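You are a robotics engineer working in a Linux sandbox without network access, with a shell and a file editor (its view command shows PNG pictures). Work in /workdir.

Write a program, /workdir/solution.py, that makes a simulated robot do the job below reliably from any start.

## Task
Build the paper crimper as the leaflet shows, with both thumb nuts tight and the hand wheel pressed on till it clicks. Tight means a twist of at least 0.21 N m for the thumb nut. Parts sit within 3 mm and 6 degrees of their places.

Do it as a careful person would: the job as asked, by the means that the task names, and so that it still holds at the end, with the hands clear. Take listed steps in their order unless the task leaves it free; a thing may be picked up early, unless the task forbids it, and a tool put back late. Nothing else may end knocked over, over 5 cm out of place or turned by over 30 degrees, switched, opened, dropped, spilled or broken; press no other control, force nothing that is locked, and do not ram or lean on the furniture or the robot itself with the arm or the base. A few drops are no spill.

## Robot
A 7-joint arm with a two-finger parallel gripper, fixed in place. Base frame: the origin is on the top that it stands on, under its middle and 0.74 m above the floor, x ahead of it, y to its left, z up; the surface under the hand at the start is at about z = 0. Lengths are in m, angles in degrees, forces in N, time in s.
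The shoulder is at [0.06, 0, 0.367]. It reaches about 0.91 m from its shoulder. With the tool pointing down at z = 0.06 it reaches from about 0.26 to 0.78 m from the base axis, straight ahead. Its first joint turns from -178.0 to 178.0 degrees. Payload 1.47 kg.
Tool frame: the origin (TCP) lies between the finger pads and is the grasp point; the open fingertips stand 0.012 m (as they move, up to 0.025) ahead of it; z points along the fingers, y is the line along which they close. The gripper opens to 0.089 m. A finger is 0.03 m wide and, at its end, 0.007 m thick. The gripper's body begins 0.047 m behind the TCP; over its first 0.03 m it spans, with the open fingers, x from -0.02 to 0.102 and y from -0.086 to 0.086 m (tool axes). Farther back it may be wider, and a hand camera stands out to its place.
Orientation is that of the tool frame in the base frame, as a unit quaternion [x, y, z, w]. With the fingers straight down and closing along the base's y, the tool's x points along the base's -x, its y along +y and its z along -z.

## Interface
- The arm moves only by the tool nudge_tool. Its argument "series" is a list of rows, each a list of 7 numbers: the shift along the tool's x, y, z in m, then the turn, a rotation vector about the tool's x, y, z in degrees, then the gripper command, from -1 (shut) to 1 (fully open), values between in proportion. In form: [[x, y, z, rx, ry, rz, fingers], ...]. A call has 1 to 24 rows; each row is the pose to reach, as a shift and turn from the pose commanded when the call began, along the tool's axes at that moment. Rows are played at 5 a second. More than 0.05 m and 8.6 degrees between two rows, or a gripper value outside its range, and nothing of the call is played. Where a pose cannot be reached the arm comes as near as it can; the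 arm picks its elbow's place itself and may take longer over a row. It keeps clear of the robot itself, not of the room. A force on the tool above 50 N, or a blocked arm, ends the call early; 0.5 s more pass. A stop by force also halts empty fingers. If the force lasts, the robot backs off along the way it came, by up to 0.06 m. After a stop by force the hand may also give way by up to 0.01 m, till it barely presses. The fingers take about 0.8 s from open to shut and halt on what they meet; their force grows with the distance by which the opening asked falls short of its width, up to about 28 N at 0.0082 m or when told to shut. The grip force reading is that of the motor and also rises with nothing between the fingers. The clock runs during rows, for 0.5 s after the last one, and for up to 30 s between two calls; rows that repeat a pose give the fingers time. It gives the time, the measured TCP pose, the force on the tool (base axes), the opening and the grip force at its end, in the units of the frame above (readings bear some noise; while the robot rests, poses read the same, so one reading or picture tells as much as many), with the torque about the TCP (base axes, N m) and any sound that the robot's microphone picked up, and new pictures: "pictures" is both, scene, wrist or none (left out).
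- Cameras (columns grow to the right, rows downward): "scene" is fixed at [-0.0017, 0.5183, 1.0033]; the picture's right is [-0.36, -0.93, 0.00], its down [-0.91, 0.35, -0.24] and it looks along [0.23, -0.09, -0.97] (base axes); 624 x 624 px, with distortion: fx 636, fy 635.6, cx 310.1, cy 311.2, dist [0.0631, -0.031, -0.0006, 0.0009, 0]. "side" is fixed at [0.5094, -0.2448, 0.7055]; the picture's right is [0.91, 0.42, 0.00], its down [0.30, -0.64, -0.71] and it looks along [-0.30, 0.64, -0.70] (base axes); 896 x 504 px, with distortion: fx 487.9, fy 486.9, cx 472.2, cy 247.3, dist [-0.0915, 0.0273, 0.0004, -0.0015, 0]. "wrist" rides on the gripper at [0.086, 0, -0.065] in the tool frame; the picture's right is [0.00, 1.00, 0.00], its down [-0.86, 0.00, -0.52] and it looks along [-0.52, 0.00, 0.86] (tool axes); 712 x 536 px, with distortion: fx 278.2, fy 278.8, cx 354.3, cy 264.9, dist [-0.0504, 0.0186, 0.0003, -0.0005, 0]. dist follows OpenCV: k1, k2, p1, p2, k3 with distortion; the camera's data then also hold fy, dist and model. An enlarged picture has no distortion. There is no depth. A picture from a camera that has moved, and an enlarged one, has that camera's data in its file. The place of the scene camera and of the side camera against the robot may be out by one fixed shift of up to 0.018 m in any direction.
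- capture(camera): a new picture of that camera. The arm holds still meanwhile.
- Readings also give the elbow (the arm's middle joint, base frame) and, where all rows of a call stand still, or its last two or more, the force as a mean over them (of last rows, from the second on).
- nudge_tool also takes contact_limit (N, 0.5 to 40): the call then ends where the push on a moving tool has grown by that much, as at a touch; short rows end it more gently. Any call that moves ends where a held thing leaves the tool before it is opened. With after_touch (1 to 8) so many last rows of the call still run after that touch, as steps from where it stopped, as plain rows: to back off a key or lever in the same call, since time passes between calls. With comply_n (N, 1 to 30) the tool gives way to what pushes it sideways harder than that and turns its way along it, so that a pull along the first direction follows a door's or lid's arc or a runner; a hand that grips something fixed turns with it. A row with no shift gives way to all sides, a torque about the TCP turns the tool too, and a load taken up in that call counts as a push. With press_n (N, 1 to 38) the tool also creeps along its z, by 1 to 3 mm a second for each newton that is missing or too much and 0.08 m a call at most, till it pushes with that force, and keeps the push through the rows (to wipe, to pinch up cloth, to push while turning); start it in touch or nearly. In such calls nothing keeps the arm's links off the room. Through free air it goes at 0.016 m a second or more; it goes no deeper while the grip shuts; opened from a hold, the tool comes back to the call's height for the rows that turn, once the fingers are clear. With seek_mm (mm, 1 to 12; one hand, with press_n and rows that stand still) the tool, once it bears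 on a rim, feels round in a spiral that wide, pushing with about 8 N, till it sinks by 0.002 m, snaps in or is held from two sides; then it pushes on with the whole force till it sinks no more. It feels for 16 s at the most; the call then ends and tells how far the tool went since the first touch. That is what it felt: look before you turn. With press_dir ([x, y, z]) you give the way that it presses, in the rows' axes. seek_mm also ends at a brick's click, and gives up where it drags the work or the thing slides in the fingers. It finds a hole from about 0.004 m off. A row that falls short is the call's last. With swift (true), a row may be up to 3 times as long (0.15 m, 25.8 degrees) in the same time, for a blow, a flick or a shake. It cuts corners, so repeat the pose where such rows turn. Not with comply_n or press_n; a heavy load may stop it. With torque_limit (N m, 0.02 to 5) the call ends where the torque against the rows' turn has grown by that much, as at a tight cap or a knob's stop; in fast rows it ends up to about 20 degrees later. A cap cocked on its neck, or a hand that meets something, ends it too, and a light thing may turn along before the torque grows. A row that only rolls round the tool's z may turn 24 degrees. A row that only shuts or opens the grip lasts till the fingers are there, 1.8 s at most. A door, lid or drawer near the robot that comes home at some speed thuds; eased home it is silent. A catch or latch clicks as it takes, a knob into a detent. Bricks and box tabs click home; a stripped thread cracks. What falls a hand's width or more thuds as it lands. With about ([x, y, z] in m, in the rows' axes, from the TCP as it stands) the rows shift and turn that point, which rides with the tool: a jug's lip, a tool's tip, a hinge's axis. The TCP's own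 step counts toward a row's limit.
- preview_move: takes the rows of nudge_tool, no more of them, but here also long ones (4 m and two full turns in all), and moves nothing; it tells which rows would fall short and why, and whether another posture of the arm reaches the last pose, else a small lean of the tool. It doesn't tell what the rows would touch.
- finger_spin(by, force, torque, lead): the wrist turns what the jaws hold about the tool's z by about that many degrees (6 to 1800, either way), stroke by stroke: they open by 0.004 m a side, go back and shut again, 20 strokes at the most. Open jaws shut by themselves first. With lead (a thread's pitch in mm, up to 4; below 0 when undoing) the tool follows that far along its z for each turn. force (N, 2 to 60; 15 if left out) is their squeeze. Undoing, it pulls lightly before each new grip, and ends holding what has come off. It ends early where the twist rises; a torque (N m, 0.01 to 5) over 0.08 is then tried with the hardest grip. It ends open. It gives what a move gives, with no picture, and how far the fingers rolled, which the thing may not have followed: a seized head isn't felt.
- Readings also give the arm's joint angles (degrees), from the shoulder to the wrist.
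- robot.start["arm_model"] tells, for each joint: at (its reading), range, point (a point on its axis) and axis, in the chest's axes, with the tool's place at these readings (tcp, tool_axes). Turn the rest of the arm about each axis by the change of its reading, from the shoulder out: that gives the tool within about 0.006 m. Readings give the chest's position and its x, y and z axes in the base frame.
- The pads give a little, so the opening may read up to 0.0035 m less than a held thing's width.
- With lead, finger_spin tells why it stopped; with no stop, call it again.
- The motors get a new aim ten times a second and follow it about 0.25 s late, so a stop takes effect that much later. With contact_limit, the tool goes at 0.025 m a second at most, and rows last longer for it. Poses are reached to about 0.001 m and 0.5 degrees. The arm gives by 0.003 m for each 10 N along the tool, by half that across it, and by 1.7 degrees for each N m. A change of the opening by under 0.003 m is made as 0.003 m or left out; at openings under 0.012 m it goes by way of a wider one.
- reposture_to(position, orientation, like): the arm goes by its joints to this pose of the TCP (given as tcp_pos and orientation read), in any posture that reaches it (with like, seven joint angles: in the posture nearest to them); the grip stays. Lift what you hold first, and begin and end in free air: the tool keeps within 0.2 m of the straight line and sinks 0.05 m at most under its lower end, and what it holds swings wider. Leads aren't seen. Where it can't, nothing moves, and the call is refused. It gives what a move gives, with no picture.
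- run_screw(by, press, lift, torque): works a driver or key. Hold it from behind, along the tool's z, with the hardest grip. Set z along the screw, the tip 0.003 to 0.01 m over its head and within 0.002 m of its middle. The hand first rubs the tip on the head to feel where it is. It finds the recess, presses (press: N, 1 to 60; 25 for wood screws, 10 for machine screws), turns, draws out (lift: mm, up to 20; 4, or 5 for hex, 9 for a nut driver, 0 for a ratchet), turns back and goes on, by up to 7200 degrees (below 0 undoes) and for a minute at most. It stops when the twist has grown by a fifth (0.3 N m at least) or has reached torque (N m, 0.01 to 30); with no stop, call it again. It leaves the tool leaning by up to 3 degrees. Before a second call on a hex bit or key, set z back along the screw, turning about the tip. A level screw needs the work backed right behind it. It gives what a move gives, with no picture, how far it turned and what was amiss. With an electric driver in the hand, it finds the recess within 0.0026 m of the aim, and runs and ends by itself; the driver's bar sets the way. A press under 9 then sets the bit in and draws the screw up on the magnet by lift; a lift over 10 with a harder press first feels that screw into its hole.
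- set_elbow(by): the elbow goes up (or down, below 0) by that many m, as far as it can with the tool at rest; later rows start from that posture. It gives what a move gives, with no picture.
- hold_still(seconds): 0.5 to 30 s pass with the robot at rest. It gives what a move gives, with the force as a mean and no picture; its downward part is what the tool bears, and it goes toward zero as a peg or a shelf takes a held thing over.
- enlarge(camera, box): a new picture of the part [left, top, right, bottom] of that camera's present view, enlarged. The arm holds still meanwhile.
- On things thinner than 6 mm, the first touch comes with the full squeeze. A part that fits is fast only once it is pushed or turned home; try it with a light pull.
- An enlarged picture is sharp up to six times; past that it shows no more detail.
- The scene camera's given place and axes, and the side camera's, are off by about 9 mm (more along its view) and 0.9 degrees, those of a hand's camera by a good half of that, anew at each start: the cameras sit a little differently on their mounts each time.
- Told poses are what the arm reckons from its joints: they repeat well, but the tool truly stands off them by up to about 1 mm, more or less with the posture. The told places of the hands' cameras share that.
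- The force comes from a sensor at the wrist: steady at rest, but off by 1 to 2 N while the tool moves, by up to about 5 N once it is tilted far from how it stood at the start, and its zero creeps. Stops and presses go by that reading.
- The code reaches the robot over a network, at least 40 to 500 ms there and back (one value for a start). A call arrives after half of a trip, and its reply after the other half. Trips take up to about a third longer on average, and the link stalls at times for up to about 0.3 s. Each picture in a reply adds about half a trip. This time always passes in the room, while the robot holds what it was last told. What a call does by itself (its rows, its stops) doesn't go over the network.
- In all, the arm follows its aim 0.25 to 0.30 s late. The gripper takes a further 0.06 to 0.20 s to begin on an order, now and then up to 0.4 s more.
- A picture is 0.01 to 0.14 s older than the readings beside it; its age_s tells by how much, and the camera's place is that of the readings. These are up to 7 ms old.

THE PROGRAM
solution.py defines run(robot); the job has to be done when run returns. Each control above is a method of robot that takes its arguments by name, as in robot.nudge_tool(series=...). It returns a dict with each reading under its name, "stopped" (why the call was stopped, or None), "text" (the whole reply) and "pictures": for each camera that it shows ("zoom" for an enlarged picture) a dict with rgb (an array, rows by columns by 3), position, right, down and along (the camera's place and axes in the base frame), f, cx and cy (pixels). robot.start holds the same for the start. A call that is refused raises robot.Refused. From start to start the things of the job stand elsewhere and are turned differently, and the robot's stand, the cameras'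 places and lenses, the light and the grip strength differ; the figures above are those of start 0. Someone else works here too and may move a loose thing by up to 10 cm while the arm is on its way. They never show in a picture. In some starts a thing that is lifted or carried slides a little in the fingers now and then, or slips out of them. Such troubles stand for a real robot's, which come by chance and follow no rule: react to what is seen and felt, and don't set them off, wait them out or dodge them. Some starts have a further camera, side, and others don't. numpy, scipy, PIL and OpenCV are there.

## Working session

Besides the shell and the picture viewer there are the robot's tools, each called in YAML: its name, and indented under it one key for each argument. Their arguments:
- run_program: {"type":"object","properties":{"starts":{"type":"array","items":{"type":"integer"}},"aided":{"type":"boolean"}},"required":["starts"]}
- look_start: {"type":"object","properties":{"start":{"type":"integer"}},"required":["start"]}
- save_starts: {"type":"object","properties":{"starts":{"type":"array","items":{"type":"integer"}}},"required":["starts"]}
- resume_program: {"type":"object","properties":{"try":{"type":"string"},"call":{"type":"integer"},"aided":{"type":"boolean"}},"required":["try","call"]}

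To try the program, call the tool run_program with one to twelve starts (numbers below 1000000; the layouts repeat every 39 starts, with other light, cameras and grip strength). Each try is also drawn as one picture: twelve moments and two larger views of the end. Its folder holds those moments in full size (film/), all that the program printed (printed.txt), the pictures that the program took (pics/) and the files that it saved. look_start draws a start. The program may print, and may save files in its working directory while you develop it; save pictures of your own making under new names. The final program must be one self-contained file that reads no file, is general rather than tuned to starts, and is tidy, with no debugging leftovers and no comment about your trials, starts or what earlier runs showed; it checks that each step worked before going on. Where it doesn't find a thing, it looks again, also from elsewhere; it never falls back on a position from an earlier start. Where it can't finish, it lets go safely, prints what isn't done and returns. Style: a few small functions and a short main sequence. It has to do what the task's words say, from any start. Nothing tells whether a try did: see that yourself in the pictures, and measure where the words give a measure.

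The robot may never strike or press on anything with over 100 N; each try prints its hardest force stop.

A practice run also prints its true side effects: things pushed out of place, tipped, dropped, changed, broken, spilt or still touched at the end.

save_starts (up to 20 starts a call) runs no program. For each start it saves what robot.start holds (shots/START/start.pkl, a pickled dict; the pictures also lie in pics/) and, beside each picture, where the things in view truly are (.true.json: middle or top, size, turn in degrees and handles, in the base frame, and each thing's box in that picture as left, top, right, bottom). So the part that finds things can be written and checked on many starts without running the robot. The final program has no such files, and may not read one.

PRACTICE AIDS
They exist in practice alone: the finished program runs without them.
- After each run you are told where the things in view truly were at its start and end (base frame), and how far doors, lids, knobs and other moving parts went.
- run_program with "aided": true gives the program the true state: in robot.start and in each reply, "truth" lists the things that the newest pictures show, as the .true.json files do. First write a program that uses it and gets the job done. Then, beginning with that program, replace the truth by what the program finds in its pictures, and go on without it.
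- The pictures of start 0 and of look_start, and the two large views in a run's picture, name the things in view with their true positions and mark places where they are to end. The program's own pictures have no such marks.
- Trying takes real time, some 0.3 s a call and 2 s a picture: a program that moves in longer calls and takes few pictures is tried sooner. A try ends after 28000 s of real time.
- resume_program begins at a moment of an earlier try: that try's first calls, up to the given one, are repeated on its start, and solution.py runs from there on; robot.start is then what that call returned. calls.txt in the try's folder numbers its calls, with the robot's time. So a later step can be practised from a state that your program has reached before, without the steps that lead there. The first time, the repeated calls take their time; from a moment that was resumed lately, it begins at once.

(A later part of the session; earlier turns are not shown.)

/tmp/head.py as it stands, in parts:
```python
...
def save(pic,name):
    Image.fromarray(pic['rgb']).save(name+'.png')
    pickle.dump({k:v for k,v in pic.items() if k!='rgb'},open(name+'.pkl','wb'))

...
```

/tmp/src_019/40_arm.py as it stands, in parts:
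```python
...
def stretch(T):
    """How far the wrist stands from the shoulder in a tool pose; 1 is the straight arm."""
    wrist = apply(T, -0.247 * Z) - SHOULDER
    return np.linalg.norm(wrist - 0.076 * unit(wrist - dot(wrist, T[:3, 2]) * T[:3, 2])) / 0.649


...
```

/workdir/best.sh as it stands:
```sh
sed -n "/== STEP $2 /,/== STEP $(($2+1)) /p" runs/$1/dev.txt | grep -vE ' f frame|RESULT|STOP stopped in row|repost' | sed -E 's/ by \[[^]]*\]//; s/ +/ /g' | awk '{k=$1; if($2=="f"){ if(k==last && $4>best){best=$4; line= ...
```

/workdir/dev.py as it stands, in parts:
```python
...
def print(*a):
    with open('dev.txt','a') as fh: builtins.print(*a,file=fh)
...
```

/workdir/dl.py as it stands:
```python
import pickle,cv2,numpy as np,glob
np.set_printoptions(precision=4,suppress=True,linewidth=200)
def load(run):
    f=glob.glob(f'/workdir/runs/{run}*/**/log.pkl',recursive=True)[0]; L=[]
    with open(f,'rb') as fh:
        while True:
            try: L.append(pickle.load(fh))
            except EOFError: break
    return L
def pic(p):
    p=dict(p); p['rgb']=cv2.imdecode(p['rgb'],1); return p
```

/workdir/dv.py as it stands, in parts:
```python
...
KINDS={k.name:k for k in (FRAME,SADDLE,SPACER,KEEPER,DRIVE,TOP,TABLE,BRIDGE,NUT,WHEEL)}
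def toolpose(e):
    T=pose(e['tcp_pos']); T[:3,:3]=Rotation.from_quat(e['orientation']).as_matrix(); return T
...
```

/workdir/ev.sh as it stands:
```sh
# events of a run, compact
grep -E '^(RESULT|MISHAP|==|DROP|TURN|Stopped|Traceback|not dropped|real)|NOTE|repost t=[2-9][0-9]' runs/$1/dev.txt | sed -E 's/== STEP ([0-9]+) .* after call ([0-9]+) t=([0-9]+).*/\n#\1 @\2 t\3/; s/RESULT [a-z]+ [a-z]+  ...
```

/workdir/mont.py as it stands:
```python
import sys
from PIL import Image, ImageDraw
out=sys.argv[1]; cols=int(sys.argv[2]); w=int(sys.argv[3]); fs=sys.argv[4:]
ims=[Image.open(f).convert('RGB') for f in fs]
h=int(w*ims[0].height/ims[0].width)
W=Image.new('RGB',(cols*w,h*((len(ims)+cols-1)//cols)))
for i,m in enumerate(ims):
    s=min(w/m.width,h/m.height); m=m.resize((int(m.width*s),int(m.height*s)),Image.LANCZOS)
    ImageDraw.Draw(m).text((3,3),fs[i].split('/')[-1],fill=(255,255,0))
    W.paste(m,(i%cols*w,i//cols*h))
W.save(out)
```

View /tmp/a.png

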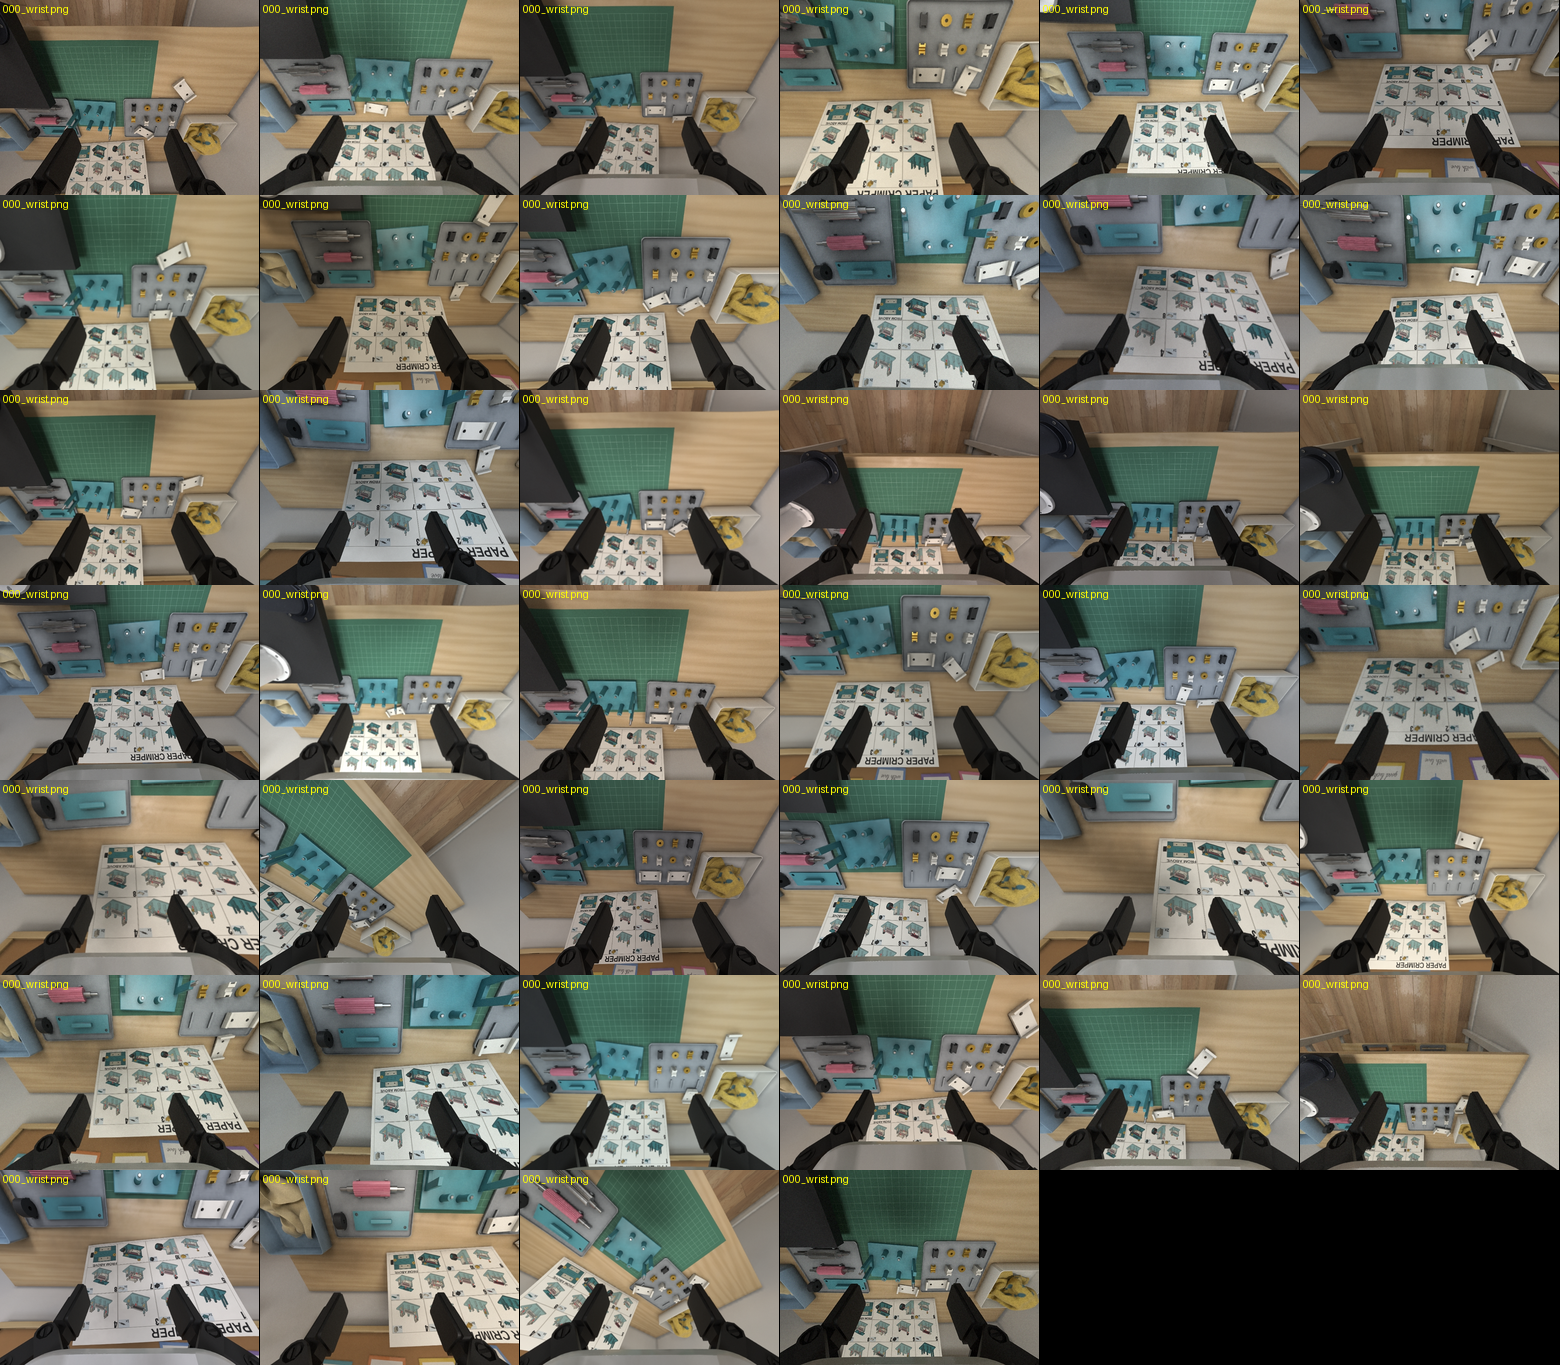

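save_starts:
  starts: [59,42,58,46,9001,9002,9003,9004,9005,9006,9007,9008,9009,9010,9011,9012,9013,9014,9015,9016]

```text
shots/59: start.pkl, pics/000_scene.true.json, pics/000_wrist.true.json, pics/000_side.true.json
shots/42: start.pkl, pics/000_scene.true.json, pics/000_wrist.true.json, pics/000_side.true.json
shots/58: start.pkl, pics/000_scene.true.json, pics/000_wrist.true.json, pics/000_side.true.json
shots/46: start.pkl, pics/000_scene.true.json, pics/000_wrist.true.json, pics/000_side.true.json
shots/9001: start.pkl, pics/000_scene.true.json, pics/000_wrist.true.json, pics/000_side.true.json
shots/9002: start.pkl, pics/000_scene.true.json, pics/000_wrist.true.json, pics/000_side.true.json
shots/9003: start.pkl, pics/000_scene.true.json, pics/000_wrist.true.json, pics/000_side.true.json
shots/9004: start.pkl, pics/000_scene.true.json, pics/000_wrist.true.json, pics/000_side.true.json
shots/9005: start.pkl, pics/000_scene.true.json, pics/000_wrist.true.json, pics/000_side.true.json
shots/9006: start.pkl, pics/000_scene.true.json, pics/000_wrist.true.json, pics/000_side.true.json
shots/9007: start.pkl, pics/000_scene.true.json, pics/000_wrist.true.json, pics/000_side.true.json
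shots/9008: start.pkl, pics/000_scene.true.json, pics/000_wrist.true.json, pics/000_side.true.json
shots/9009: start.pkl, pics/000_scene.true.json, pics/000_wrist.true.json, pics/000_side.true.json
shots/9010: start.pkl, pics/000_scene.true.json, pics/000_wrist.true.json, pics/000_side.true.json
shots/9011: start.pkl, pics/000_scene.true.json, pics/000_wrist.true.json, pics/000_side.true.json
shots/9012: start.pkl, pics/000_scene.true.json, pics/000_wrist.true.json, pics/000_side.true.json
shots/9013: start.pkl, pics/000_scene.true.json, pics/000_wrist.true.json, pics/000_side.true.json
shots/9014: start.pkl, pics/000_scene.true.json, pics/000_wrist.true.json, pics/000_side.true.json
shots/9015: start.pkl, pics/000_scene.true.json, pics/000_wrist.true.json, pics/000_side.true.json
shots/9016: start.pkl, pics/000_scene.true.json, pics/000_wrist.true.json, pics/000_side.true.json
```

```bash
cd /workdir && cat > t_wb.py <<'E'
from dv import *
import pickle
np.set_printoptions(precision=3,suppress=True,linewidth=200)
def ratio(c): return np.log(np.array([c[0]/c[1],c[2]/c[1]]))
rows=[];names=[]
for d in sorted(glob.glob('shots/*')):
    s=pickle.load(open(d+'/start.pkl','rb')); p=s['pictures']['wrist']; rgb=p['rgb'].astype(np.float32)+4
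    th=json.load(open(d+'/pics/000_wrist.true.json'))['things']
    tr=[t for t in th if 'tray' in t['name']]; 
    if not tr: continue
    px=[]
    for t in tr:
        l,tp,r,b=t['box']; w,h=r-l,b-tp
        px.append(rgb[max(0,int(tp+.15*h)):max(1,int(b-.15*h)),max(0,int(l+.15*w)):max(1,int(r-.15*w))].reshape(-1,3))
    px=np.vstack(px); px=px[px.mean(1)>60]
    if len(px)<1500: continue
    tray=np.median(np.log(px[:,[0,2]]/px[:,1:2]),0)
    sm=cv2.blur(rgb,(5,5)).reshape(-1,3); v=sm.mean(1)
    gw=ratio(sm.mean(0))
    dark=ratio(sm[v<np.percentile(v,8)].mean(0))
    m=sm.min(1); ok=sm.max(1)<250; br=ratio(sm[ok&(m>np.percentile(m[ok],95))].mean(0))
    g=cv2.GaussianBlur(rgb,(0,0),1.5); e=np.hypot(*np.gradient(g,axis=(0,1))).reshape(-1,3)
    ge=ratio((e**2).mean(0)**.5); ge1=ratio(e.mean(0))
    rows.append([tray,gw,dark,br,ge,ge1]); names.append(d[6:])
R=np.array(rows); print(len(R),'tray',R[:,0].mean(0),R[:,0].std(0),R[:,0].min(0),R[:,0].max(0))
for i,n in enumerate(['gw','dark','bright','edge2','edge1']):
    d=R[:,i+1]-R[:,0]; print(n,R[:,i+1].mean(0),d.std(0),np.abs(d-d.mean(0)).max(0))
print([(n,r[0].round(2).tolist()) for n,r in zip(names,R) if abs(r[0][0]-r[0][1])>0.14])
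E
timeout 500 python -u t_wb.py
```

```text
30 tray [-0.018  0.009] [0.029 0.029] [-0.077 -0.052] [0.032 0.074]
gw [ 0.001 -0.121] [0.019 0.019] [0.054 0.043]
dark [-0.021 -0.086] [0.035 0.019] [0.066 0.052]
bright [ 0.024 -0.055] [0.005 0.005] [0.011 0.014]
edge2 [ 0.088 -0.024] [0.016 0.013] [0.036 0.032]
edge1 [ 0.063 -0.026] [0.01  0.015] [0.023 0.035]
[]
```

```bash
cd /workdir && cat > t_wb.py <<'E'
from dv import *
import pickle
np.set_printoptions(precision=2,suppress=True,linewidth=200)
def ratio(c): return np.log(np.array([c[0]/c[1],c[2]/c[1]]))
def bright(rgb):
    sm=cv2.blur(rgb.astype(np.float32)+4,(5,5)).reshape(-1,3); m=sm.min(1); ok=sm.max(1)<250
    return ratio(sm[ok&(m>np.percentile(m[ok],95))].mean(0))
R={d[6:]:bright(pickle.load(open(d+'/start.pkl','rb'))['pictures']['wrist']['rgb']) for d in sorted(glob.glob('shots/*'))}
a=np.array(list(R.values())); print(a.mean(0),a.std(0)); print(sorted([(round(float(v[0]-v[1]),2),k) for k,v in R.items()])[::-1][:8],sorted([(round(float(v[0]-v[1]),2),k) for k,v in R.items()])[:4], R['59'])
def head(run,n):
    L=[]
    with open(f'runs/{run}/log.pkl','rb') as fh:
        while len(L)<n: L.append(pickle.load(fh))
    return L
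for run in sorted(glob.glob('runs/021*/log.pkl'))+sorted(glob.glob('runs/020*/log.pkl')):
    L=head(run[5:-8],32)
    b=np.array([bright(pic(p)['rgb']) for e in L for k,p in e['pictures'].items() if k in('wrist','zoom')])
    print(run[5:-8],b[0],(b[1:,0]-b[1:,1]))
E
timeout 500 python -u t_wb.py
```

```text
[ 0.03 -0.06] [0.03 0.04]
[(0.32, '9008'), (0.28, '59'), (0.2, '15'), (0.19, '9002'), (0.17, '22'), (0.16, '0'), (0.15, '46'), (0.15, '11')] [(-0.06, '9011'), (-0.02, '20'), (-0.02, '29'), (0.0, '38')] [ 0.12 -0.16]
021_start42 [ 0.02 -0.04] [-0.03  0.07  0.06  0.06  0.05  0.05  0.14  0.11  0.13  0.02]
021_start43 [ 0.06 -0.09] [0.05 0.15 0.15 0.14 0.14 0.15 0.2  0.18 0.12 0.13]
021_start46 [ 0.05 -0.1 ] [0.02 0.15 0.15 0.13 0.14 0.16 0.18 0.19 0.15 0.11]
021_start51 [ 0.01 -0.08] [0.   0.09 0.09 0.08 0.09 0.09 0.13 0.15 0.17 0.08]
021_start52 [-0.   -0.05] [0.06 0.06 0.05 0.05 0.04 0.05 0.03 0.17 0.23 0.05]
021_start55 [-0.   -0.04] [-0.    0.05  0.04  0.04  0.04  0.04  0.04  0.03  0.15  0.04]
021_start56 [ 0.12 -0.11] [0.15 0.23 0.24 0.24 0.24 0.23 0.25 0.22 0.13 0.2 ]
021_start57 [ 0.03 -0.04] [-0.01  0.07  0.07  0.08  0.08  0.06  0.08  0.03  0.16  0.1 ]
021_start58 [ 0.04 -0.1 ] [0.06 0.16 0.15 0.15 0.14 0.15 0.15 0.2  0.16 0.12]
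021_start59 [ 0.12 -0.15] [0.27 0.29 0.29 0.29 0.29 0.28 0.3  0.2  0.14 0.22]
021_start60 [ 0.04 -0.1 ] [0.08 0.14 0.14 0.15 0.14 0.14 0.16 0.13 0.14 0.13]
021_start62 [ 0.   -0.06] [0.22 0.06 0.06 0.07 0.06 0.06 0.06 0.23 0.26 0.07]
020_start47 [ 0.07 -0.06] [0.35 0.26 0.08 0.03 0.11 0.11 0.09 0.16 0.08 0.18]
020_start84 [ 0.02 -0.06] [0.06 0.09 0.08 0.09 0.09 0.08 0.09 0.08 0.22 0.09]
020_start86 [ 0.03 -0.08] [0.33 0.18 0.08 0.02 0.07 0.08 0.07 0.13 0.07 0.15]
020_start89 [ 0.04 -0.09] [0.08 0.13 0.13 0.14 0.13 0.13 0.13 0.16 0.26 0.14]
```

```bash
cd /workdir && for s in 51 52 62; do echo "--- $s"; ls runs/021_start$s | grep -v fit | tr '\n' ' '; sh ev.sh 021_start$s "" 400; grep '== STEP' runs/021_start$s/dev.txt | tail -1; tail -2 runs/021_start$s/dev.txt | cut -c1-150; ls -l --time-style=full-iso runs/021_start$s/dev.txt | cut -c30-80; cat runs/021_start$s/printed.txt | tail -3; done; ls -l --time-style=full-iso runs/021_start*/dev.txt | cut -c30-100; free -m; du -sh runs; df -h . | tail -1
```

```text
--- 51
dev.txt log.pkl pics printed.txt solution.py state0.pkl state1.pkl state2.pkl state3.pkl #3 @135 t249|M:slipped out of the fingers|R[ 0.41 -2.67 1.09]0.49,0.87|
== STEP 3 white spacer after call 135 t=249.4
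   [172] f spacer 0.97 by [ 0. -0. -0. -0. -0.  0.] at [261.7 695.5  42.8] 81.5
   [172] f spacer 0.97 by [ 0. -0. -0.  0. -0. -0.] at [261.7 695.5  42.8] 81.5
1 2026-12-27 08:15:37.717766418 +0000 runs/021_star
--- 52
dev.txt log.pkl pics printed.txt solution.py state0.pkl state1.pkl state2.pkl state3.pkl == STEP 3 white spacer after call 174 t=324.1
RESULT drive roller [-0.56  0.31 -0.25] [ 0.03 -0.22 -0.02] 0.83 0.5686274509803921
== STEP 3 white spacer after call 174 t=324.1
9 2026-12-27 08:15:37.901766409 +0000 runs/021_star
--- 62
dev.txt log.pkl pics printed.txt solution.py state0.pkl state1.pkl state2.pkl state3.pkl state4.pkl #4 @166 t284|M:is not where it was seen|R[-0.4 -1.75 27.94]0.49,0.81|
== STEP 4 white spacer after call 166 t=284.3
RESULT white spacer [-0.4  -1.75 27.94] [ 0.39 -0.2   2.98] 0.49 0.8172043010752689
   [188] repost t=18.2 [ 58. -27.  31. 154.  37.  18. -27.] [-0.4 -0.4 -0.5]
 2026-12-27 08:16:00.573765391 +0000 runs/021_start
60 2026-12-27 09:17:03.697600884 +0000 runs/021_start42/dev.txt
91 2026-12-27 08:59:35.009647980 +0000 runs/021_start43/dev.txt
18 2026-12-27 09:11:14.397616571 +0000 runs/021_start46/dev.txt
21 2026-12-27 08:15:37.717766418 +0000 runs/021_start51/dev.txt
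69 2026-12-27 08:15:37.901766409 +0000 runs/021_start52/dev.txt
32 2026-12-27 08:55:36.445658693 +0000 runs/021_start55/dev.txt
67 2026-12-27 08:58:53.181649858 +0000 runs/021_start56/dev.txt
86 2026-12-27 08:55:12.445659771 +0000 runs/021_start57/dev.txt
06 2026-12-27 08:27:20.285734866 +0000 runs/021_start58/dev.txt
87 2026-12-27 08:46:29.093683274 +0000 runs/021_start59/dev.txt
33 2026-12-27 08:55:32.377658876 +0000 runs/021_start60/dev.txt
79 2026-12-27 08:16:00.573765391 +0000 runs/021_start62/dev.txt
               total        used        free      shared  buff/cache   available
Mem:            3984         371        3103          13         741        3613
Swap:              0           0           0
3.8G	runs
/dev/vda        252G  5.7G   76G   7% /
```

```bash
cd /workdir && sed -n '/== STEP 13 /,$p' runs/021_start42/dev.txt | grep -E 'f wheel|MISHAP' | sed -E 's/ +/ /g' | cut -c1-100 | head -16; sh best.sh 021_start58 0 24; ls runs/021_start42/fit5[2-5]*wheel.jpg runs/021_start58/fit0[5-9]*saddle.jpg | tr '\n' ' '
```

```text
 [522] f wheel 0.65 by [ 1.9 2. 0.7 0.1 -0.1 3.5] at [353.1 -74.1 28.7] 89.4
 [522] f wheel 0.64 by [ 0. 0.2 0.2 0. -0. 0.1] at [353.1 -73.9 28.9] 89.5
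 [522] f wheel 0.86 by [-0. 0.2 0.1 0. -0. 0.1] at [353.1 -73.9 28.8] -90.5
 [525] f wheel 0.97 by [-1. 2.3 0.3 -0.1 -0. -0.2] at [352.1 -71.6 29.1] -90.7
 [525] f wheel 0.98 by [-0. 0. -0. -0. -0. 0.] at [352.1 -71.6 29.1] -90.7
 [525] f wheel 0.84 by [ 0. -0.1 0.1 -0. -0. 0.3] at [352.1 -71.7 29.2] 89.6
 [528] f wheel 0.37 by [ 0.1 0.5 0.2 -0. -0. -0.1] at [352.2 -71.1 29.3] -90.8
MISHAP it is not where it was seen
 [538] f wheel 0.28 by [ 3.1 -1.5 -0.1 0.2 -0.2 0.4] at [250.5 181.7 51.6] -85.9
 [538] f wheel 0.42 by [ 2.3 -0.9 -0.2 3. 0.3 -2.7] at [250.4 173.1 51.6] -89.0
 [538] f wheel 0.41 by [ 2.4 1.5 -0.3 3.9 0.4 -2.9] at [251.1 166.2 51.5] -89.1
 [543] f wheel 0.43 by [ 0.8 2.7 0.7 -0.6 -4.7 -1.1] at [262.7 363.5 28.7] -0.8
 [543] f wheel 0.56 by [-2.3 2.6 1.4 -0.7 -5.8 -1.3] at [259.6 363.4 29.4] -1.0
 [543] f wheel 0.62 by [-2.7 2.5 1.3 0.2 -5.1 -1. ] at [259.2 363.3 29.3] 179.2
 [543] f wheel 0.05 by [ 0.1 -2.6 -0.2 3. 0.4 0.9] at [262. 358.2 27.8] -88.9
 [543] f wheel 0.39 by [-4.8 2.6 0.6 -4.7 -4. 0. ] at [254.2 364.9 14.8] 130.9
== STEP 0 brass saddle after call 46 t=67.0; [50] 0.97 at [269.3 511.3 2.6] 90.3; [53] 0.92 at [269.8 510.6 3.5] -90.0; [56] 0.01 at [269.8 510.3 3.5] -90.1;MISHAP it is not where it was seen; [66] 0.28 at [241.4 270.5 72.4] -89.0; [71] 0.95 at [315.7 538. 2.5] -91.6; [78] 0.91 at [316.8 536.5 5.7] -91.6; [82] 0.95 at [316.4 536.4 5.1] -91.3;MISHAP the fingers met something; [95] 0.32 at [241.3 270.5 72.4] -88.9; [100] 0.94 at [315.7 538.1 2.4] -91.6; [107] 0.95 at [317. 536.2 4.8] -91.7; [111] 0.97 at [317.1 536.8 5.2] 88.3;MISHAP the fingers met something; [124] 0.30 at [241.3 270.6 71.6] -88.9; [129] 0.93 at [315.7 537.9 2.5] 88.4; [136] 0.91 at [316.8 536.6 6.3] -91.6; [140] 0.97 at [316.3 536.7 5.1] -91.5;MISHAP the fingers met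 something; [153] 0.32 at [240.7 271. 72. ] -88.4; [158] 0.94 at [316. 537.7 2.7] 88.4; [165] 0.93 at [317. 536.7 6.3] 88.3; [169] 0.97 at [316.9 536.7 5.6] 88.2;
runs/021_start42/fit522wheel.jpg runs/021_start42/fit525wheel.jpg runs/021_start42/fit528wheel.jpg runs/021_start42/fit538wheel.jpg runs/021_start42/fit543wheel.jpg runs/021_start42/fit544wheel.jpg runs/021_start42/fit548wheel.jpg runs/021_start42/fit555wheel.jpg runs/021_start42/fit559wheel.jpg runs/021_start58/fit050saddle.jpg runs/021_start58/fit053saddle.jpg runs/021_start58/fit056saddle.jpg runs/021_start58/fit066saddle.jpg runs/021_start58/fit071saddle.jpg runs/021_start58/fit078saddle.jpg runs/021_start58/fit082saddle.jpg runs/021_start58/fit095saddle.jpg 
```

```bash
cd /workdir && R=runs/021_start42; S=runs/021_start58; python mont.py /tmp/a.png 3 520 $R/fit525wheel.jpg $R/fit528wheel.jpg $R/fit559wheel.jpg $S/fit071saddle.jpg $S/fit078saddle.jpg $S/fit082saddle.jpg; grep -E 'STOP' $S/dev.txt | cut -c1-100 | head -5; sed -n '/== STEP 13 /,$p' runs/021_start42/dev.txt | grep -B1 'MISHAP' | cut -c1-40 | paste - - -
```

```text
   [84] nudge_tool STOP stopped in row 11: the f [-0.7, -1.0, 2.4] [0.11, -0.03, 0.02]
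   [113] nudge_tool STOP stopped in row 11: the f [-0.8, -0.2, 3.1] [0.02, -0.07, 0.0]
   [142] nudge_tool STOP stopped in row 11: the f [-0.5, -0.1, 1.3] [0.06, -0.03, 0.01]
   [171] nudge_tool STOP stopped in row 11: the f [-0.5, 0.0, 1.4] [0.09, -0.11, -0.02]
   [200] nudge_tool STOP stopped in row 11: the f [0.2, 0.6, 2.0] [0.01, -0.01, 0.0]
   [528] f wheel 0.37 by [ 0.1  0.5  0.2	MISHAP it is not where it was seen	--
   [562] f wheel 0.39 by [ 0.1  0.   0.3	MISHAP it is not where it was seen	--
   [591] f wheel 0.32 by [ 0.2  0.5  0. 	MISHAP it is not where it was seen	--
   [625] f wheel 0.38 by [ 0.  -0.   0.6	MISHAP it is not where it was seen	--
   [654] f wheel 0.36 by [ 0.2  0.   0.1	MISHAP it is not where it was seen	--
   [687] f wheel 0.36 by [-0.3  0.8  0.2	MISHAP it is not where it was seen	
```

View /tmp/a.png

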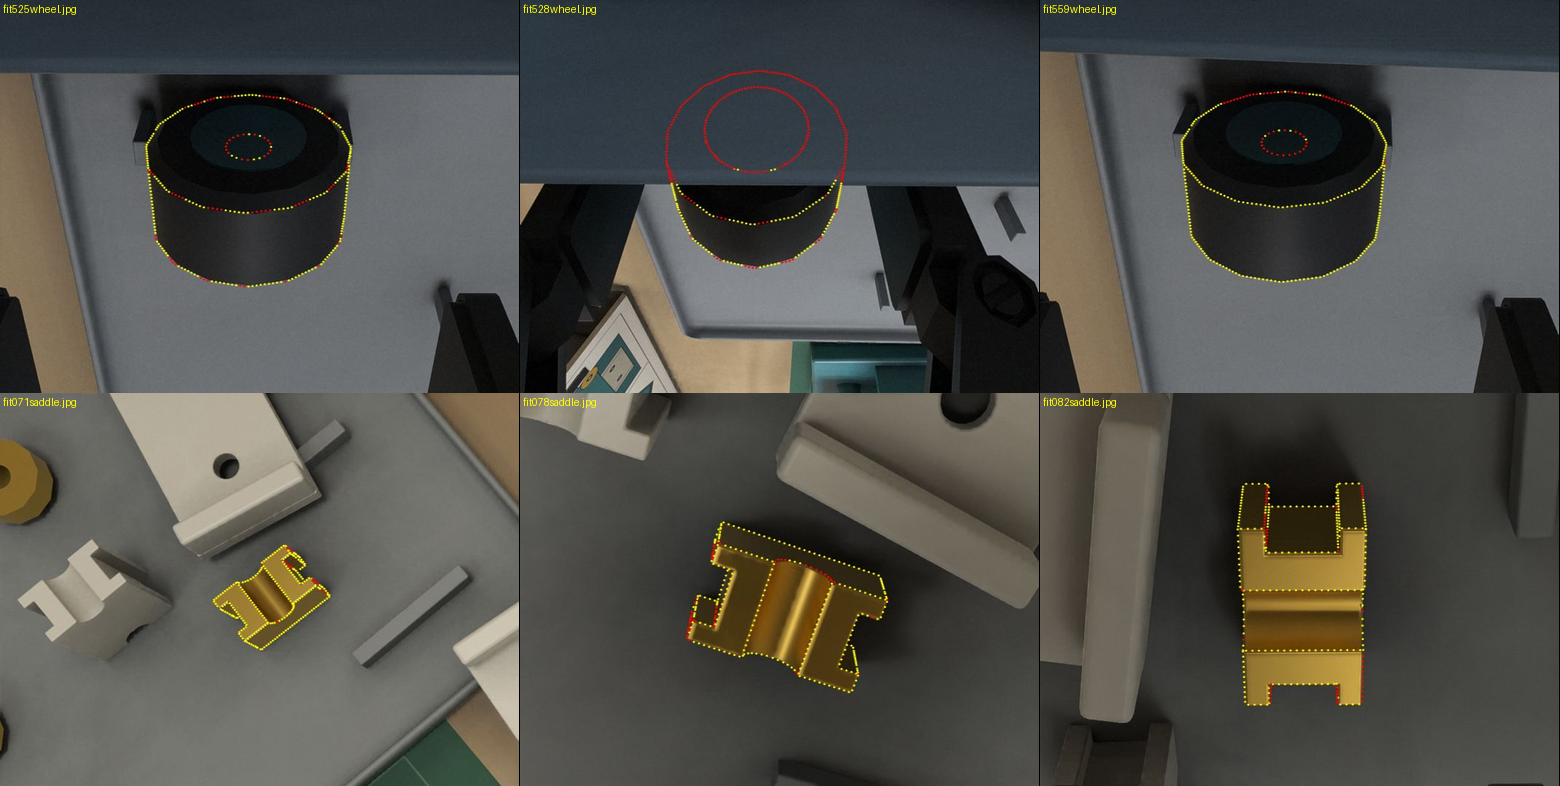

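```bash
cd /workdir && sed -n '/== STEP 0 /,/== STEP 1 /p' runs/021_start46/dev.txt | grep -E ' f |end|MISHAP' | sed -E 's/ +/ /g; s/\] \[.*//' | cut -c1-90 | head -48 | paste - -; sh best.sh 021_start46 9 30; sed -n '/== STEP 9 /,/== STEP 10 /p' runs/021_start46/dev.txt | grep STOP | cut -c1-90
```

```text
 [50] f saddle 0.96 by [ 0.2 -0.3 -1.1 0. -0. 1.3] at [268. 505.6 1.9] 91.3	 [50] f saddle 0.96 by [-0.1 0.1 -0.2 0. -0. 0. ] at [268. 505.7 1.7] 91.3
 [53] f saddle 0.93 by [-1.9 0.2 0.4 -0. 0. -0. ] at [266.1 505.9 2.1] -88.7	 [53] f saddle 0.94 by [ 0. -0. 0. -0. 0. 0.] at [266.1 505.9 2.1] -88.7
 [56] f saddle 0.85 by [-0.6 0.3 0.9 0. 0.1 -0.3] at [265.5 506.2 3. ] -89.0	 [56] f saddle 0.74 by [ 0.9 -0. 0.3 0. -0. 0.2] at [266.4 506.2 3.3] -88.8
 [62] f frame 0.83 by [-0.3 0.4 0.1 0. -0. 0. ] at [249.4 330.1 -1. ] -89.9	 [63] f saddle 0.99 by [ 0.1 -0. -0.7 0. 0.2 -0. ] at [249.6 250.7 190.4] -90.3
 [63] f saddle 0.92 by [ 0.1 -0. -0.8 0. 0.2 0. ] at [249.7 250.7 190.4] -90.3	 [66] f saddle 0.90 by [-0. -0.1 0.1 0. -0.1 -0.1] at [249.8 250.4 118.4] -89.8
 [66] f saddle 0.90 by [-0.1 -0.1 0.1 0. -0.1 -0.1] at [249.8 250.4 118.4] -89.8	 [66] f frame 0.83 by [-0.4 -0.1 0. -0. -0. -0.1] at [249. 330. -1.] -90.0
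 [70] end [0.05 0.03 2.28	 [73] end [-0.44 0.15 3.56
 [76] end [ 0.1 -0.41 2.48	 [79] end [-0.17 -0.45 2.87
 [82] f saddle 0.93 by [ 0. -0.1 0. -0.1 -0.1 0.1] at [247.6 250.4 120.7] -90.4	 [82] f saddle 0.92 by [ 0. -0.1 0. -0.1 -0.1 0.2] at [247.6 250.4 120.7] -90.4
 [82] f frame 0.84 by [-0.5 -0.3 0. -0. -0. -0.3] at [248.5 329.7 -1. ] -90.3	 [84] end [-0.21 0.17 70.61
 [88] end [0.2 0.15 3.83	 [91] end [0. 0.1 3.32
 [94] end [ 0.3 -0.05 3.03	 [97] f saddle 0.96 by [-0.1 -0.1 0.1 -0.1 0. 0.1] at [248.2 250.1 120.7] -90.6
 [97] f saddle 0.98 by [-0.2 -0.1 0.2 -0.1 -0. 0.1] at [248.1 250.1 120.6] -90.6	 [97] f frame 0.80 by [ 0.1 -0. 0. -0. -0. -0.2] at [248.6 329.7 -1. ] -90.6
 [101] end [0.13 0.25 1.88	 [104] end [0.03 0.11 3.57
 [107] end [-0.29 0.01 3.78	 [110] end [ 0.1 -0.66 5.76
 [113] f saddle 0.97 by [ 0. -0. 0.1 -0.1 0. 0.1] at [247.8 249.8 121.9] -90.7	 [113] f saddle 0.96 by [ 0. -0. 0.1 -0.1 0. 0. ] at [247.8 249.8 121.9] -90.7
 [113] f frame 0.85 by [-0.6 -0.5 0.1 -0. 0. -0.3] at [248.1 329.2 -0.9] -90.8	 [115] end [-0.64 0.6 70.6 
 [120] end [ 0.39 -0.03 3.14	 [123] end [0.32 0.07 3.14
 [126] end [ 0.34 -1.47 4.63	 [129] f saddle 0.98 by [-0. -0. 0.1 -0. -0.1 0. ] at [246. 249.5 121.8] -90.7
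 [129] f saddle 0.98 by [-0.1 -0. 0.1 -0. -0.1 0. ] at [246. 249.5 121.8] -90.7	 [129] f frame 0.82 by [-0.8 -0.6 0. -0. -0. -0.5] at [247.3 328.6 -0.9] -91.3
MISHAP it would not go in	 [144] f frame 0.81 by [ 0.6 -0.4 0. -0. -0. 0.1] at [247.9 328.2 -0.9] -91.2
 [147] f frame 0.82 by [-0.2 -0. 0. 0. 0. -0. ] at [247.6 328.2 -0.8] -91.3	 [147] f saddle 0.33 by [-2.8 0.6 1.1 -3.1 -0.4 0.6] at [243. 248.4 36.4] -90.7
 [147] f saddle 0.29 by [-1.4 -1.8 -0.8 0.5 0.3 -0. ] at [244.2 246.6 70.5] -91.3	 [147] f saddle 0.17 by [-0.2 -2.6 -0.9 -0.5 -0.3 -1.1] at [245.4 245.6 106.4] -92.3
 [152] f saddle 0.83 by [ 0.6 -0.6 -0.6 0. -0. -2.8] at [268.9 506.3 2.4] 92.1	 [152] f saddle 0.84 by [ 0.1 0. -0.1 0. -0. -0. ] at [268.9 506.3 2.3] 92.1
== STEP 9 feed table after call 408 t=899.7; [413] 0.85 at [442. 682.5 4.1] 57.1; [416] 0.90 at [441.2 681.6 6.4] -122.9; [419] 0.10 at [438.1 676.6 6.7] -122.4;MISHAP it is not where it was seen; [429] 0.46 at [204.2 328.3 67.5] 88.8; [433] 0.96 at [536.5 677.8 -1.8] 52.1; [440] 0.89 at [535.2 676.5 0.1] -127.9; [444] 0.88 at [535.5 676.6 -0.5] -127.9;MISHAP the fingers met something; [457] 0.46 at [203.6 327.8 64.5] 88.7; [461] 0.95 at [536.7 677.8 -1.8] 52.1; [468] 0.96 at [535.3 676.8 -0.3] -127.9; [472] 0.82 at [535.1 676.8 -0. ] -127.8;MISHAP the fingers met something; [485] 0.46 at [203.4 328. 64.1] 88.7; [489] 0.98 at [536.7 677.6 -2. ] 52.1; [496] 0.85 at [535.2 676.5 -0.1] 52.1; [500] 0.90 at [535.6 676.6 0. ] -127.9; [503] 0.87 at [535.9 676.6 -0.5] -127.8; [510] 0.91 at [203.2 329.8 188.3] 88.8; [513] 0.87 at [201.3 329. 81.3] 88.5; [514] entry [ 0.65 -0.46 9.2 ] [-0.26 0.02 -0.04] [-0.4, -0.3, -0.5] 0.0079; [516] end [-0.25 0.31 1.1 ] [-0.15 0.02 -0.04] [0.0, -0.2, 0.4] 0.0079; [520] 0.93 at [202.6 329.2 63.9] 89.0;== STEP 10 crimper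 bridge after call 520 t=1293.0;
   [446] nudge_tool STOP stopped in row 8: the fo [-0.5, -0.4, -0.1] [0.03, -0.08, -0.05]
   [474] nudge_tool STOP stopped in row 3: the fo [-1.1, -0.4, -0.7] [0.04, -0.15, -0.04]
   [516] nudge_tool STOP stopped in row 5: the fo [0.0, -0.2, 0.4] [0.05, -0.02, 0.0]
```

```bash
cd /workdir && sed -n '/== STEP 0 /,/== STEP 1 /p' runs/021_start46/dev.txt | grep -E 'entry|end|STOP' | sed -E 's/ +/ /g; s/nudge_tool STOP stopped in//' | cut -c1-100 | sed -n '1,14p;46,60p'; for s in 42 43 55 56 57 60; do sed -n '/== STEP 0 /,/== STEP 2 /p' runs/021_start$s/dev.txt | grep -E 'end' | sed -E 's/ +/ /g' | cut -c1-75 | paste - - ; done; python mont.py /tmp/a.png 3 520 runs/021_start46/fit082frame.jpg runs/021_start46/fit444table.jpg runs/021_start46/fit440table.jpg
```

```text
 [67] entry [ 0.16 -0.39 75.43] [ 0.26 -0.03 0.1 ] [0.3, 0.0, -0.5] 0.0187
 [70]  row 3: the fo [2.0, -0.2, 0.8] [0.01, 0.17, 0.02]
 [70] end [0.05 0.03 2.28] [-0.43 0.2 -0.24] [2.0, -0.2, 0.8] 0.0187
 [72] entry [-0.1 0.25 4.56] [-0.2 -0.03 0.1 ] [3.0, -0.4, -1.3] 0.0187
 [73]  row 4: the fo [4.8, -1.8, -1.0] [-0.07, 0.32, 0.05]
 [73] end [-0.44 0.15 3.56] [-0.2 -0.03 -0.36] [4.8, -1.8, -1.0] 0.0187
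 [75] entry [-0.19 -0.23 5.65] [ 0.03 0.08 -0.24] [2.8, -1.0, 1.8] 0.0187
 [76]  row 5: the fo [3.2, -1.0, -1.0] [0.01, 0.36, 0.02]
 [76] end [ 0.1 -0.41 2.48] [-0.31 0.31 -0.13] [3.2, -1.0, -1.0] 0.0187
 [78] entry [ 0.22 -0.49 4.56] [-0.08 0.08 -0.13] [1.4, -2.7, -0.3] 0.0187
 [79]  row 3: the fo [2.1, -1.4, -2.6] [0.08, 0.37, 0.04]
 [79] end [-0.17 -0.45 2.87] [-0.2 0.08 -0.01] [2.1, -1.4, -2.6] 0.0187
 [83] entry [-0.89 -0.72 75.31] [-0.19 0.15 0.05] [0.1, 0.0, -0.8] 0.0187
 [84]  row 4: the fo [0.4, -0.6, -0.6] [-0.03, 0.03, 0.0]
 [125] entry [ 0.74 -1.6 5.42] [-0.13 -0.18 -0.21] [2.6, 0.5, -3.4] 0.0187
 [126]  row 4: the fo [2.3, 0.1, -2.0] [-0.07, 0.39, -0.04]
 [126] end [ 0.34 -1.47 4.63] [-0.25 -0.18 -0.09] [2.3, 0.1, -2.0] 0.0187
 [134]  row 6: the fo [0.3, 0.4, 0.0] [-0.02, 0.03, -0.01]
 [169] entry [ 0. -0.2 74.85] [-0.09 0.19 -0.07] [0.2, -0.2, -0.3] 0.0187
 [172] end [0.09 0.47 1.02] [ 0.15 -0.38 0.04] [-0.6, -0.9, 5.3] 0.0187
 [70] end [-0.33 0.48 0.79] [ 0.27 -0.07 0.17] [0.4, 0.3, 0.7] 0.0188	 [131] end [ 0.29 0.18 70.68] [-0.27 -0.05 0.02] [-0.2, 0.2, -0.9] 0.0188
 [136] end [-0.3 0.12 0.74] [ 0.07 -0.06 0.02] [1.0, 0.6, 0.1] 0.0188	
 [74] end [-0.22 0.3 1.43] [-0.05 -0.13 -0.24] [0.3, -0.2, 0.7] 0.0189	 [103] end [ 0. -0.46 0.29] [-0.13 0.05 0.23] [0.9, -0.7, 2.9] 0.0189
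 [70] end [0.2 0.07 1.36] [-0.47 -0.18 -0.25] [4.6, 0.5, -3.8] 0.0189	 [99] end [ 0.2 -0.06 0.96] [ 0.1 -0.13 0.28] [-3.1, -1.2, 4.1] 0.0189
 [70] end [-0.5 0.34 1.99] [-0.07 0.17 -0.1 ] [0.4, -0.1, -2.0] 0.0187	 [73] end [-0.17 -0.31 2.14] [-0.54 -0.27 0.13] [1.7, 0.7, -1.3] 0.0187
 [76] end [-0.18 -0.03 3.3 ] [-0.19 -0.05 0.13] [2.5, -0.4, 0.8] 0.0187	 [79] end [-0.11 -0.17 5.29] [-0.07 -0.05 -0.1 ] [2.2, 0.4, -1.0] 0.0187
 [86] end [-0.43 0.57 1.01] [-0.1 -0.11 -0.1 ] [0.3, 0.4, -1.0] 0.0187	 [149] end [ 0.31 -0.44 0.48] [ 0.23 -0.26 -0.2 ] [-0.1, 0.1, -0.3] 0.0187
 [70] end [0.24 0.16 0.73] [-0.17 -0.44 -0.05] [-0.4, -1.3, 4.8] 0.0188	 [99] end [-0.65 0.13 0.1 ] [ 0.09 -0.05 -0. ] [0.3, 0.1, 0.5] 0.0188
 [70] end [0.23 0.62 0.87] [ 0.03 0.33 -0.1 ] [1.5, 0.6, 0.2] 0.0189	 [99] end [0.08 0.36 0.22] [ 0.08 -0.03 -0.1 ] [0.0, -1.5, 2.8] 0.0189
```

View /tmp/a.png

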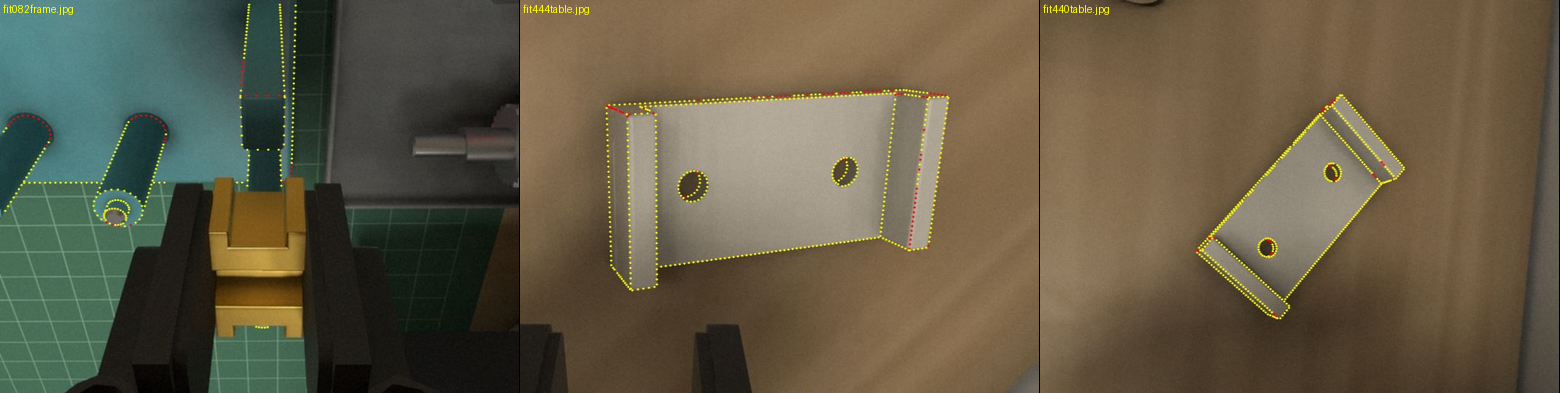

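```bash
cd /workdir && cat > hd.py <<'E'
import pickle
def entries(run,ns=None):
    with open(f'/workdir/runs/{run}/log.pkl','rb') as fh:
        while True:
            try: e=pickle.load(fh)
            except EOFError: return
            if ns is None or e['n'] in ns: yield e
            if ns is not None and e['n']>=max(ns): return
E
python - <<'E'
from dv import *
from hd import *
np.set_printoptions(precision=3,suppress=True)
for e in entries('021_start46',[432,443,445,446,473,474,499,501,502]):
    if 'tcp_pos' in e:
        T=toolpose(e); print(e['n'],e['call'],T[:3,3],'x',T[:3,0],'z',T[:3,2],round(stretch(T),3),e['joint angles'],e['ft_torque'],e['contact_force'])
    else: Image.fromarray(pic(e['pictures']['zoom'])['rgb']).save('/tmp/b.png')
print([ (t['name'],t['centre'],t['size'],t['yaw']) for t in json.load(open('shots/46/pics/000_scene.true.json'))['things'] if t['name'] not in KINDS])
E
python mont.py /tmp/a.png 2 700 /tmp/b.png shots/46/pics/000_scene.png
```

```text
443 nudge_tool [0.505 0.605 0.098] x [-0.811  0.546  0.21 ] z [ 0.019  0.383 -0.923] 0.932 [43.6, 63.3, 12.1, 65.4, 6.1, 34.3, -101.0] [0.04, -0.08, -0.05] [-0.7, -0.5, 0.2]
445 nudge_tool [0.506 0.614 0.08 ] x [-0.81   0.553  0.196] z [ 0.024  0.364 -0.931] 0.95 [45.4, 68.0, 10.9, 58.9, 5.0, 36.5, -99.5] [0.05, -0.1, -0.06] [-0.8, -0.4, 0.1]
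446 nudge_tool [0.506 0.622 0.059] x [-0.809  0.555  0.193] z [ 0.029  0.365 -0.931] 0.964 [46.5, 72.8, 10.7, 53.5, 4.5, 36.8, -98.8] [0.03, -0.08, -0.05] [-0.5, -0.4, -0.1]
473 nudge_tool [0.495 0.623 0.078] x [ 0.791 -0.612 -0.02 ] z [ 0.177  0.26  -0.949] 0.948 [57.1, 67.0, -3.4, 60.1, 5.2, 34.7, 90.4] [-0.05, -0.19, -0.05] [-1.4, -0.1, 0.9]
474 nudge_tool [0.496 0.623 0.076] x [ 0.789 -0.614 -0.021] z [ 0.174  0.256 -0.951] 0.951 [57.0, 67.7, -3.4, 59.1, 5.2, 35.3, 90.4] [0.04, -0.15, -0.04] [-1.1, -0.4, -0.7]
499 nudge_tool [0.49  0.619 0.098] x [-0.793  0.609  0.017] z [ 0.174  0.252 -0.952] 0.937 [53.6, 63.1, 2.5, 63.8, -3.5, 35.3, -85.4] [0.0, -0.07, -0.03] [-0.7, -0.1, 0.3]
501 nudge_tool [0.494 0.623 0.078] x [-0.785  0.62   0.001] z [ 0.192  0.245 -0.95 ] 0.948 [54.4, 67.1, 1.6, 59.7, -4.0, 35.2, -84.0] [0.02, -0.08, -0.02] [-0.7, -0.3, 0.2]
502 nudge_tool [0.503 0.636 0.03 ] x [-0.79   0.613  0.004] z [ 0.187  0.247 -0.951] 0.984 [54.4, 80.3, 2.2, 43.0, -4.2, 38.8, -84.9] [0.02, -0.05, -0.01] [-0.6, -0.4, 0.5]
[('crimper leaflet', [0.559, 0.349, 0.133], [0.42, 0.193, 0.265], -86.0)]
```

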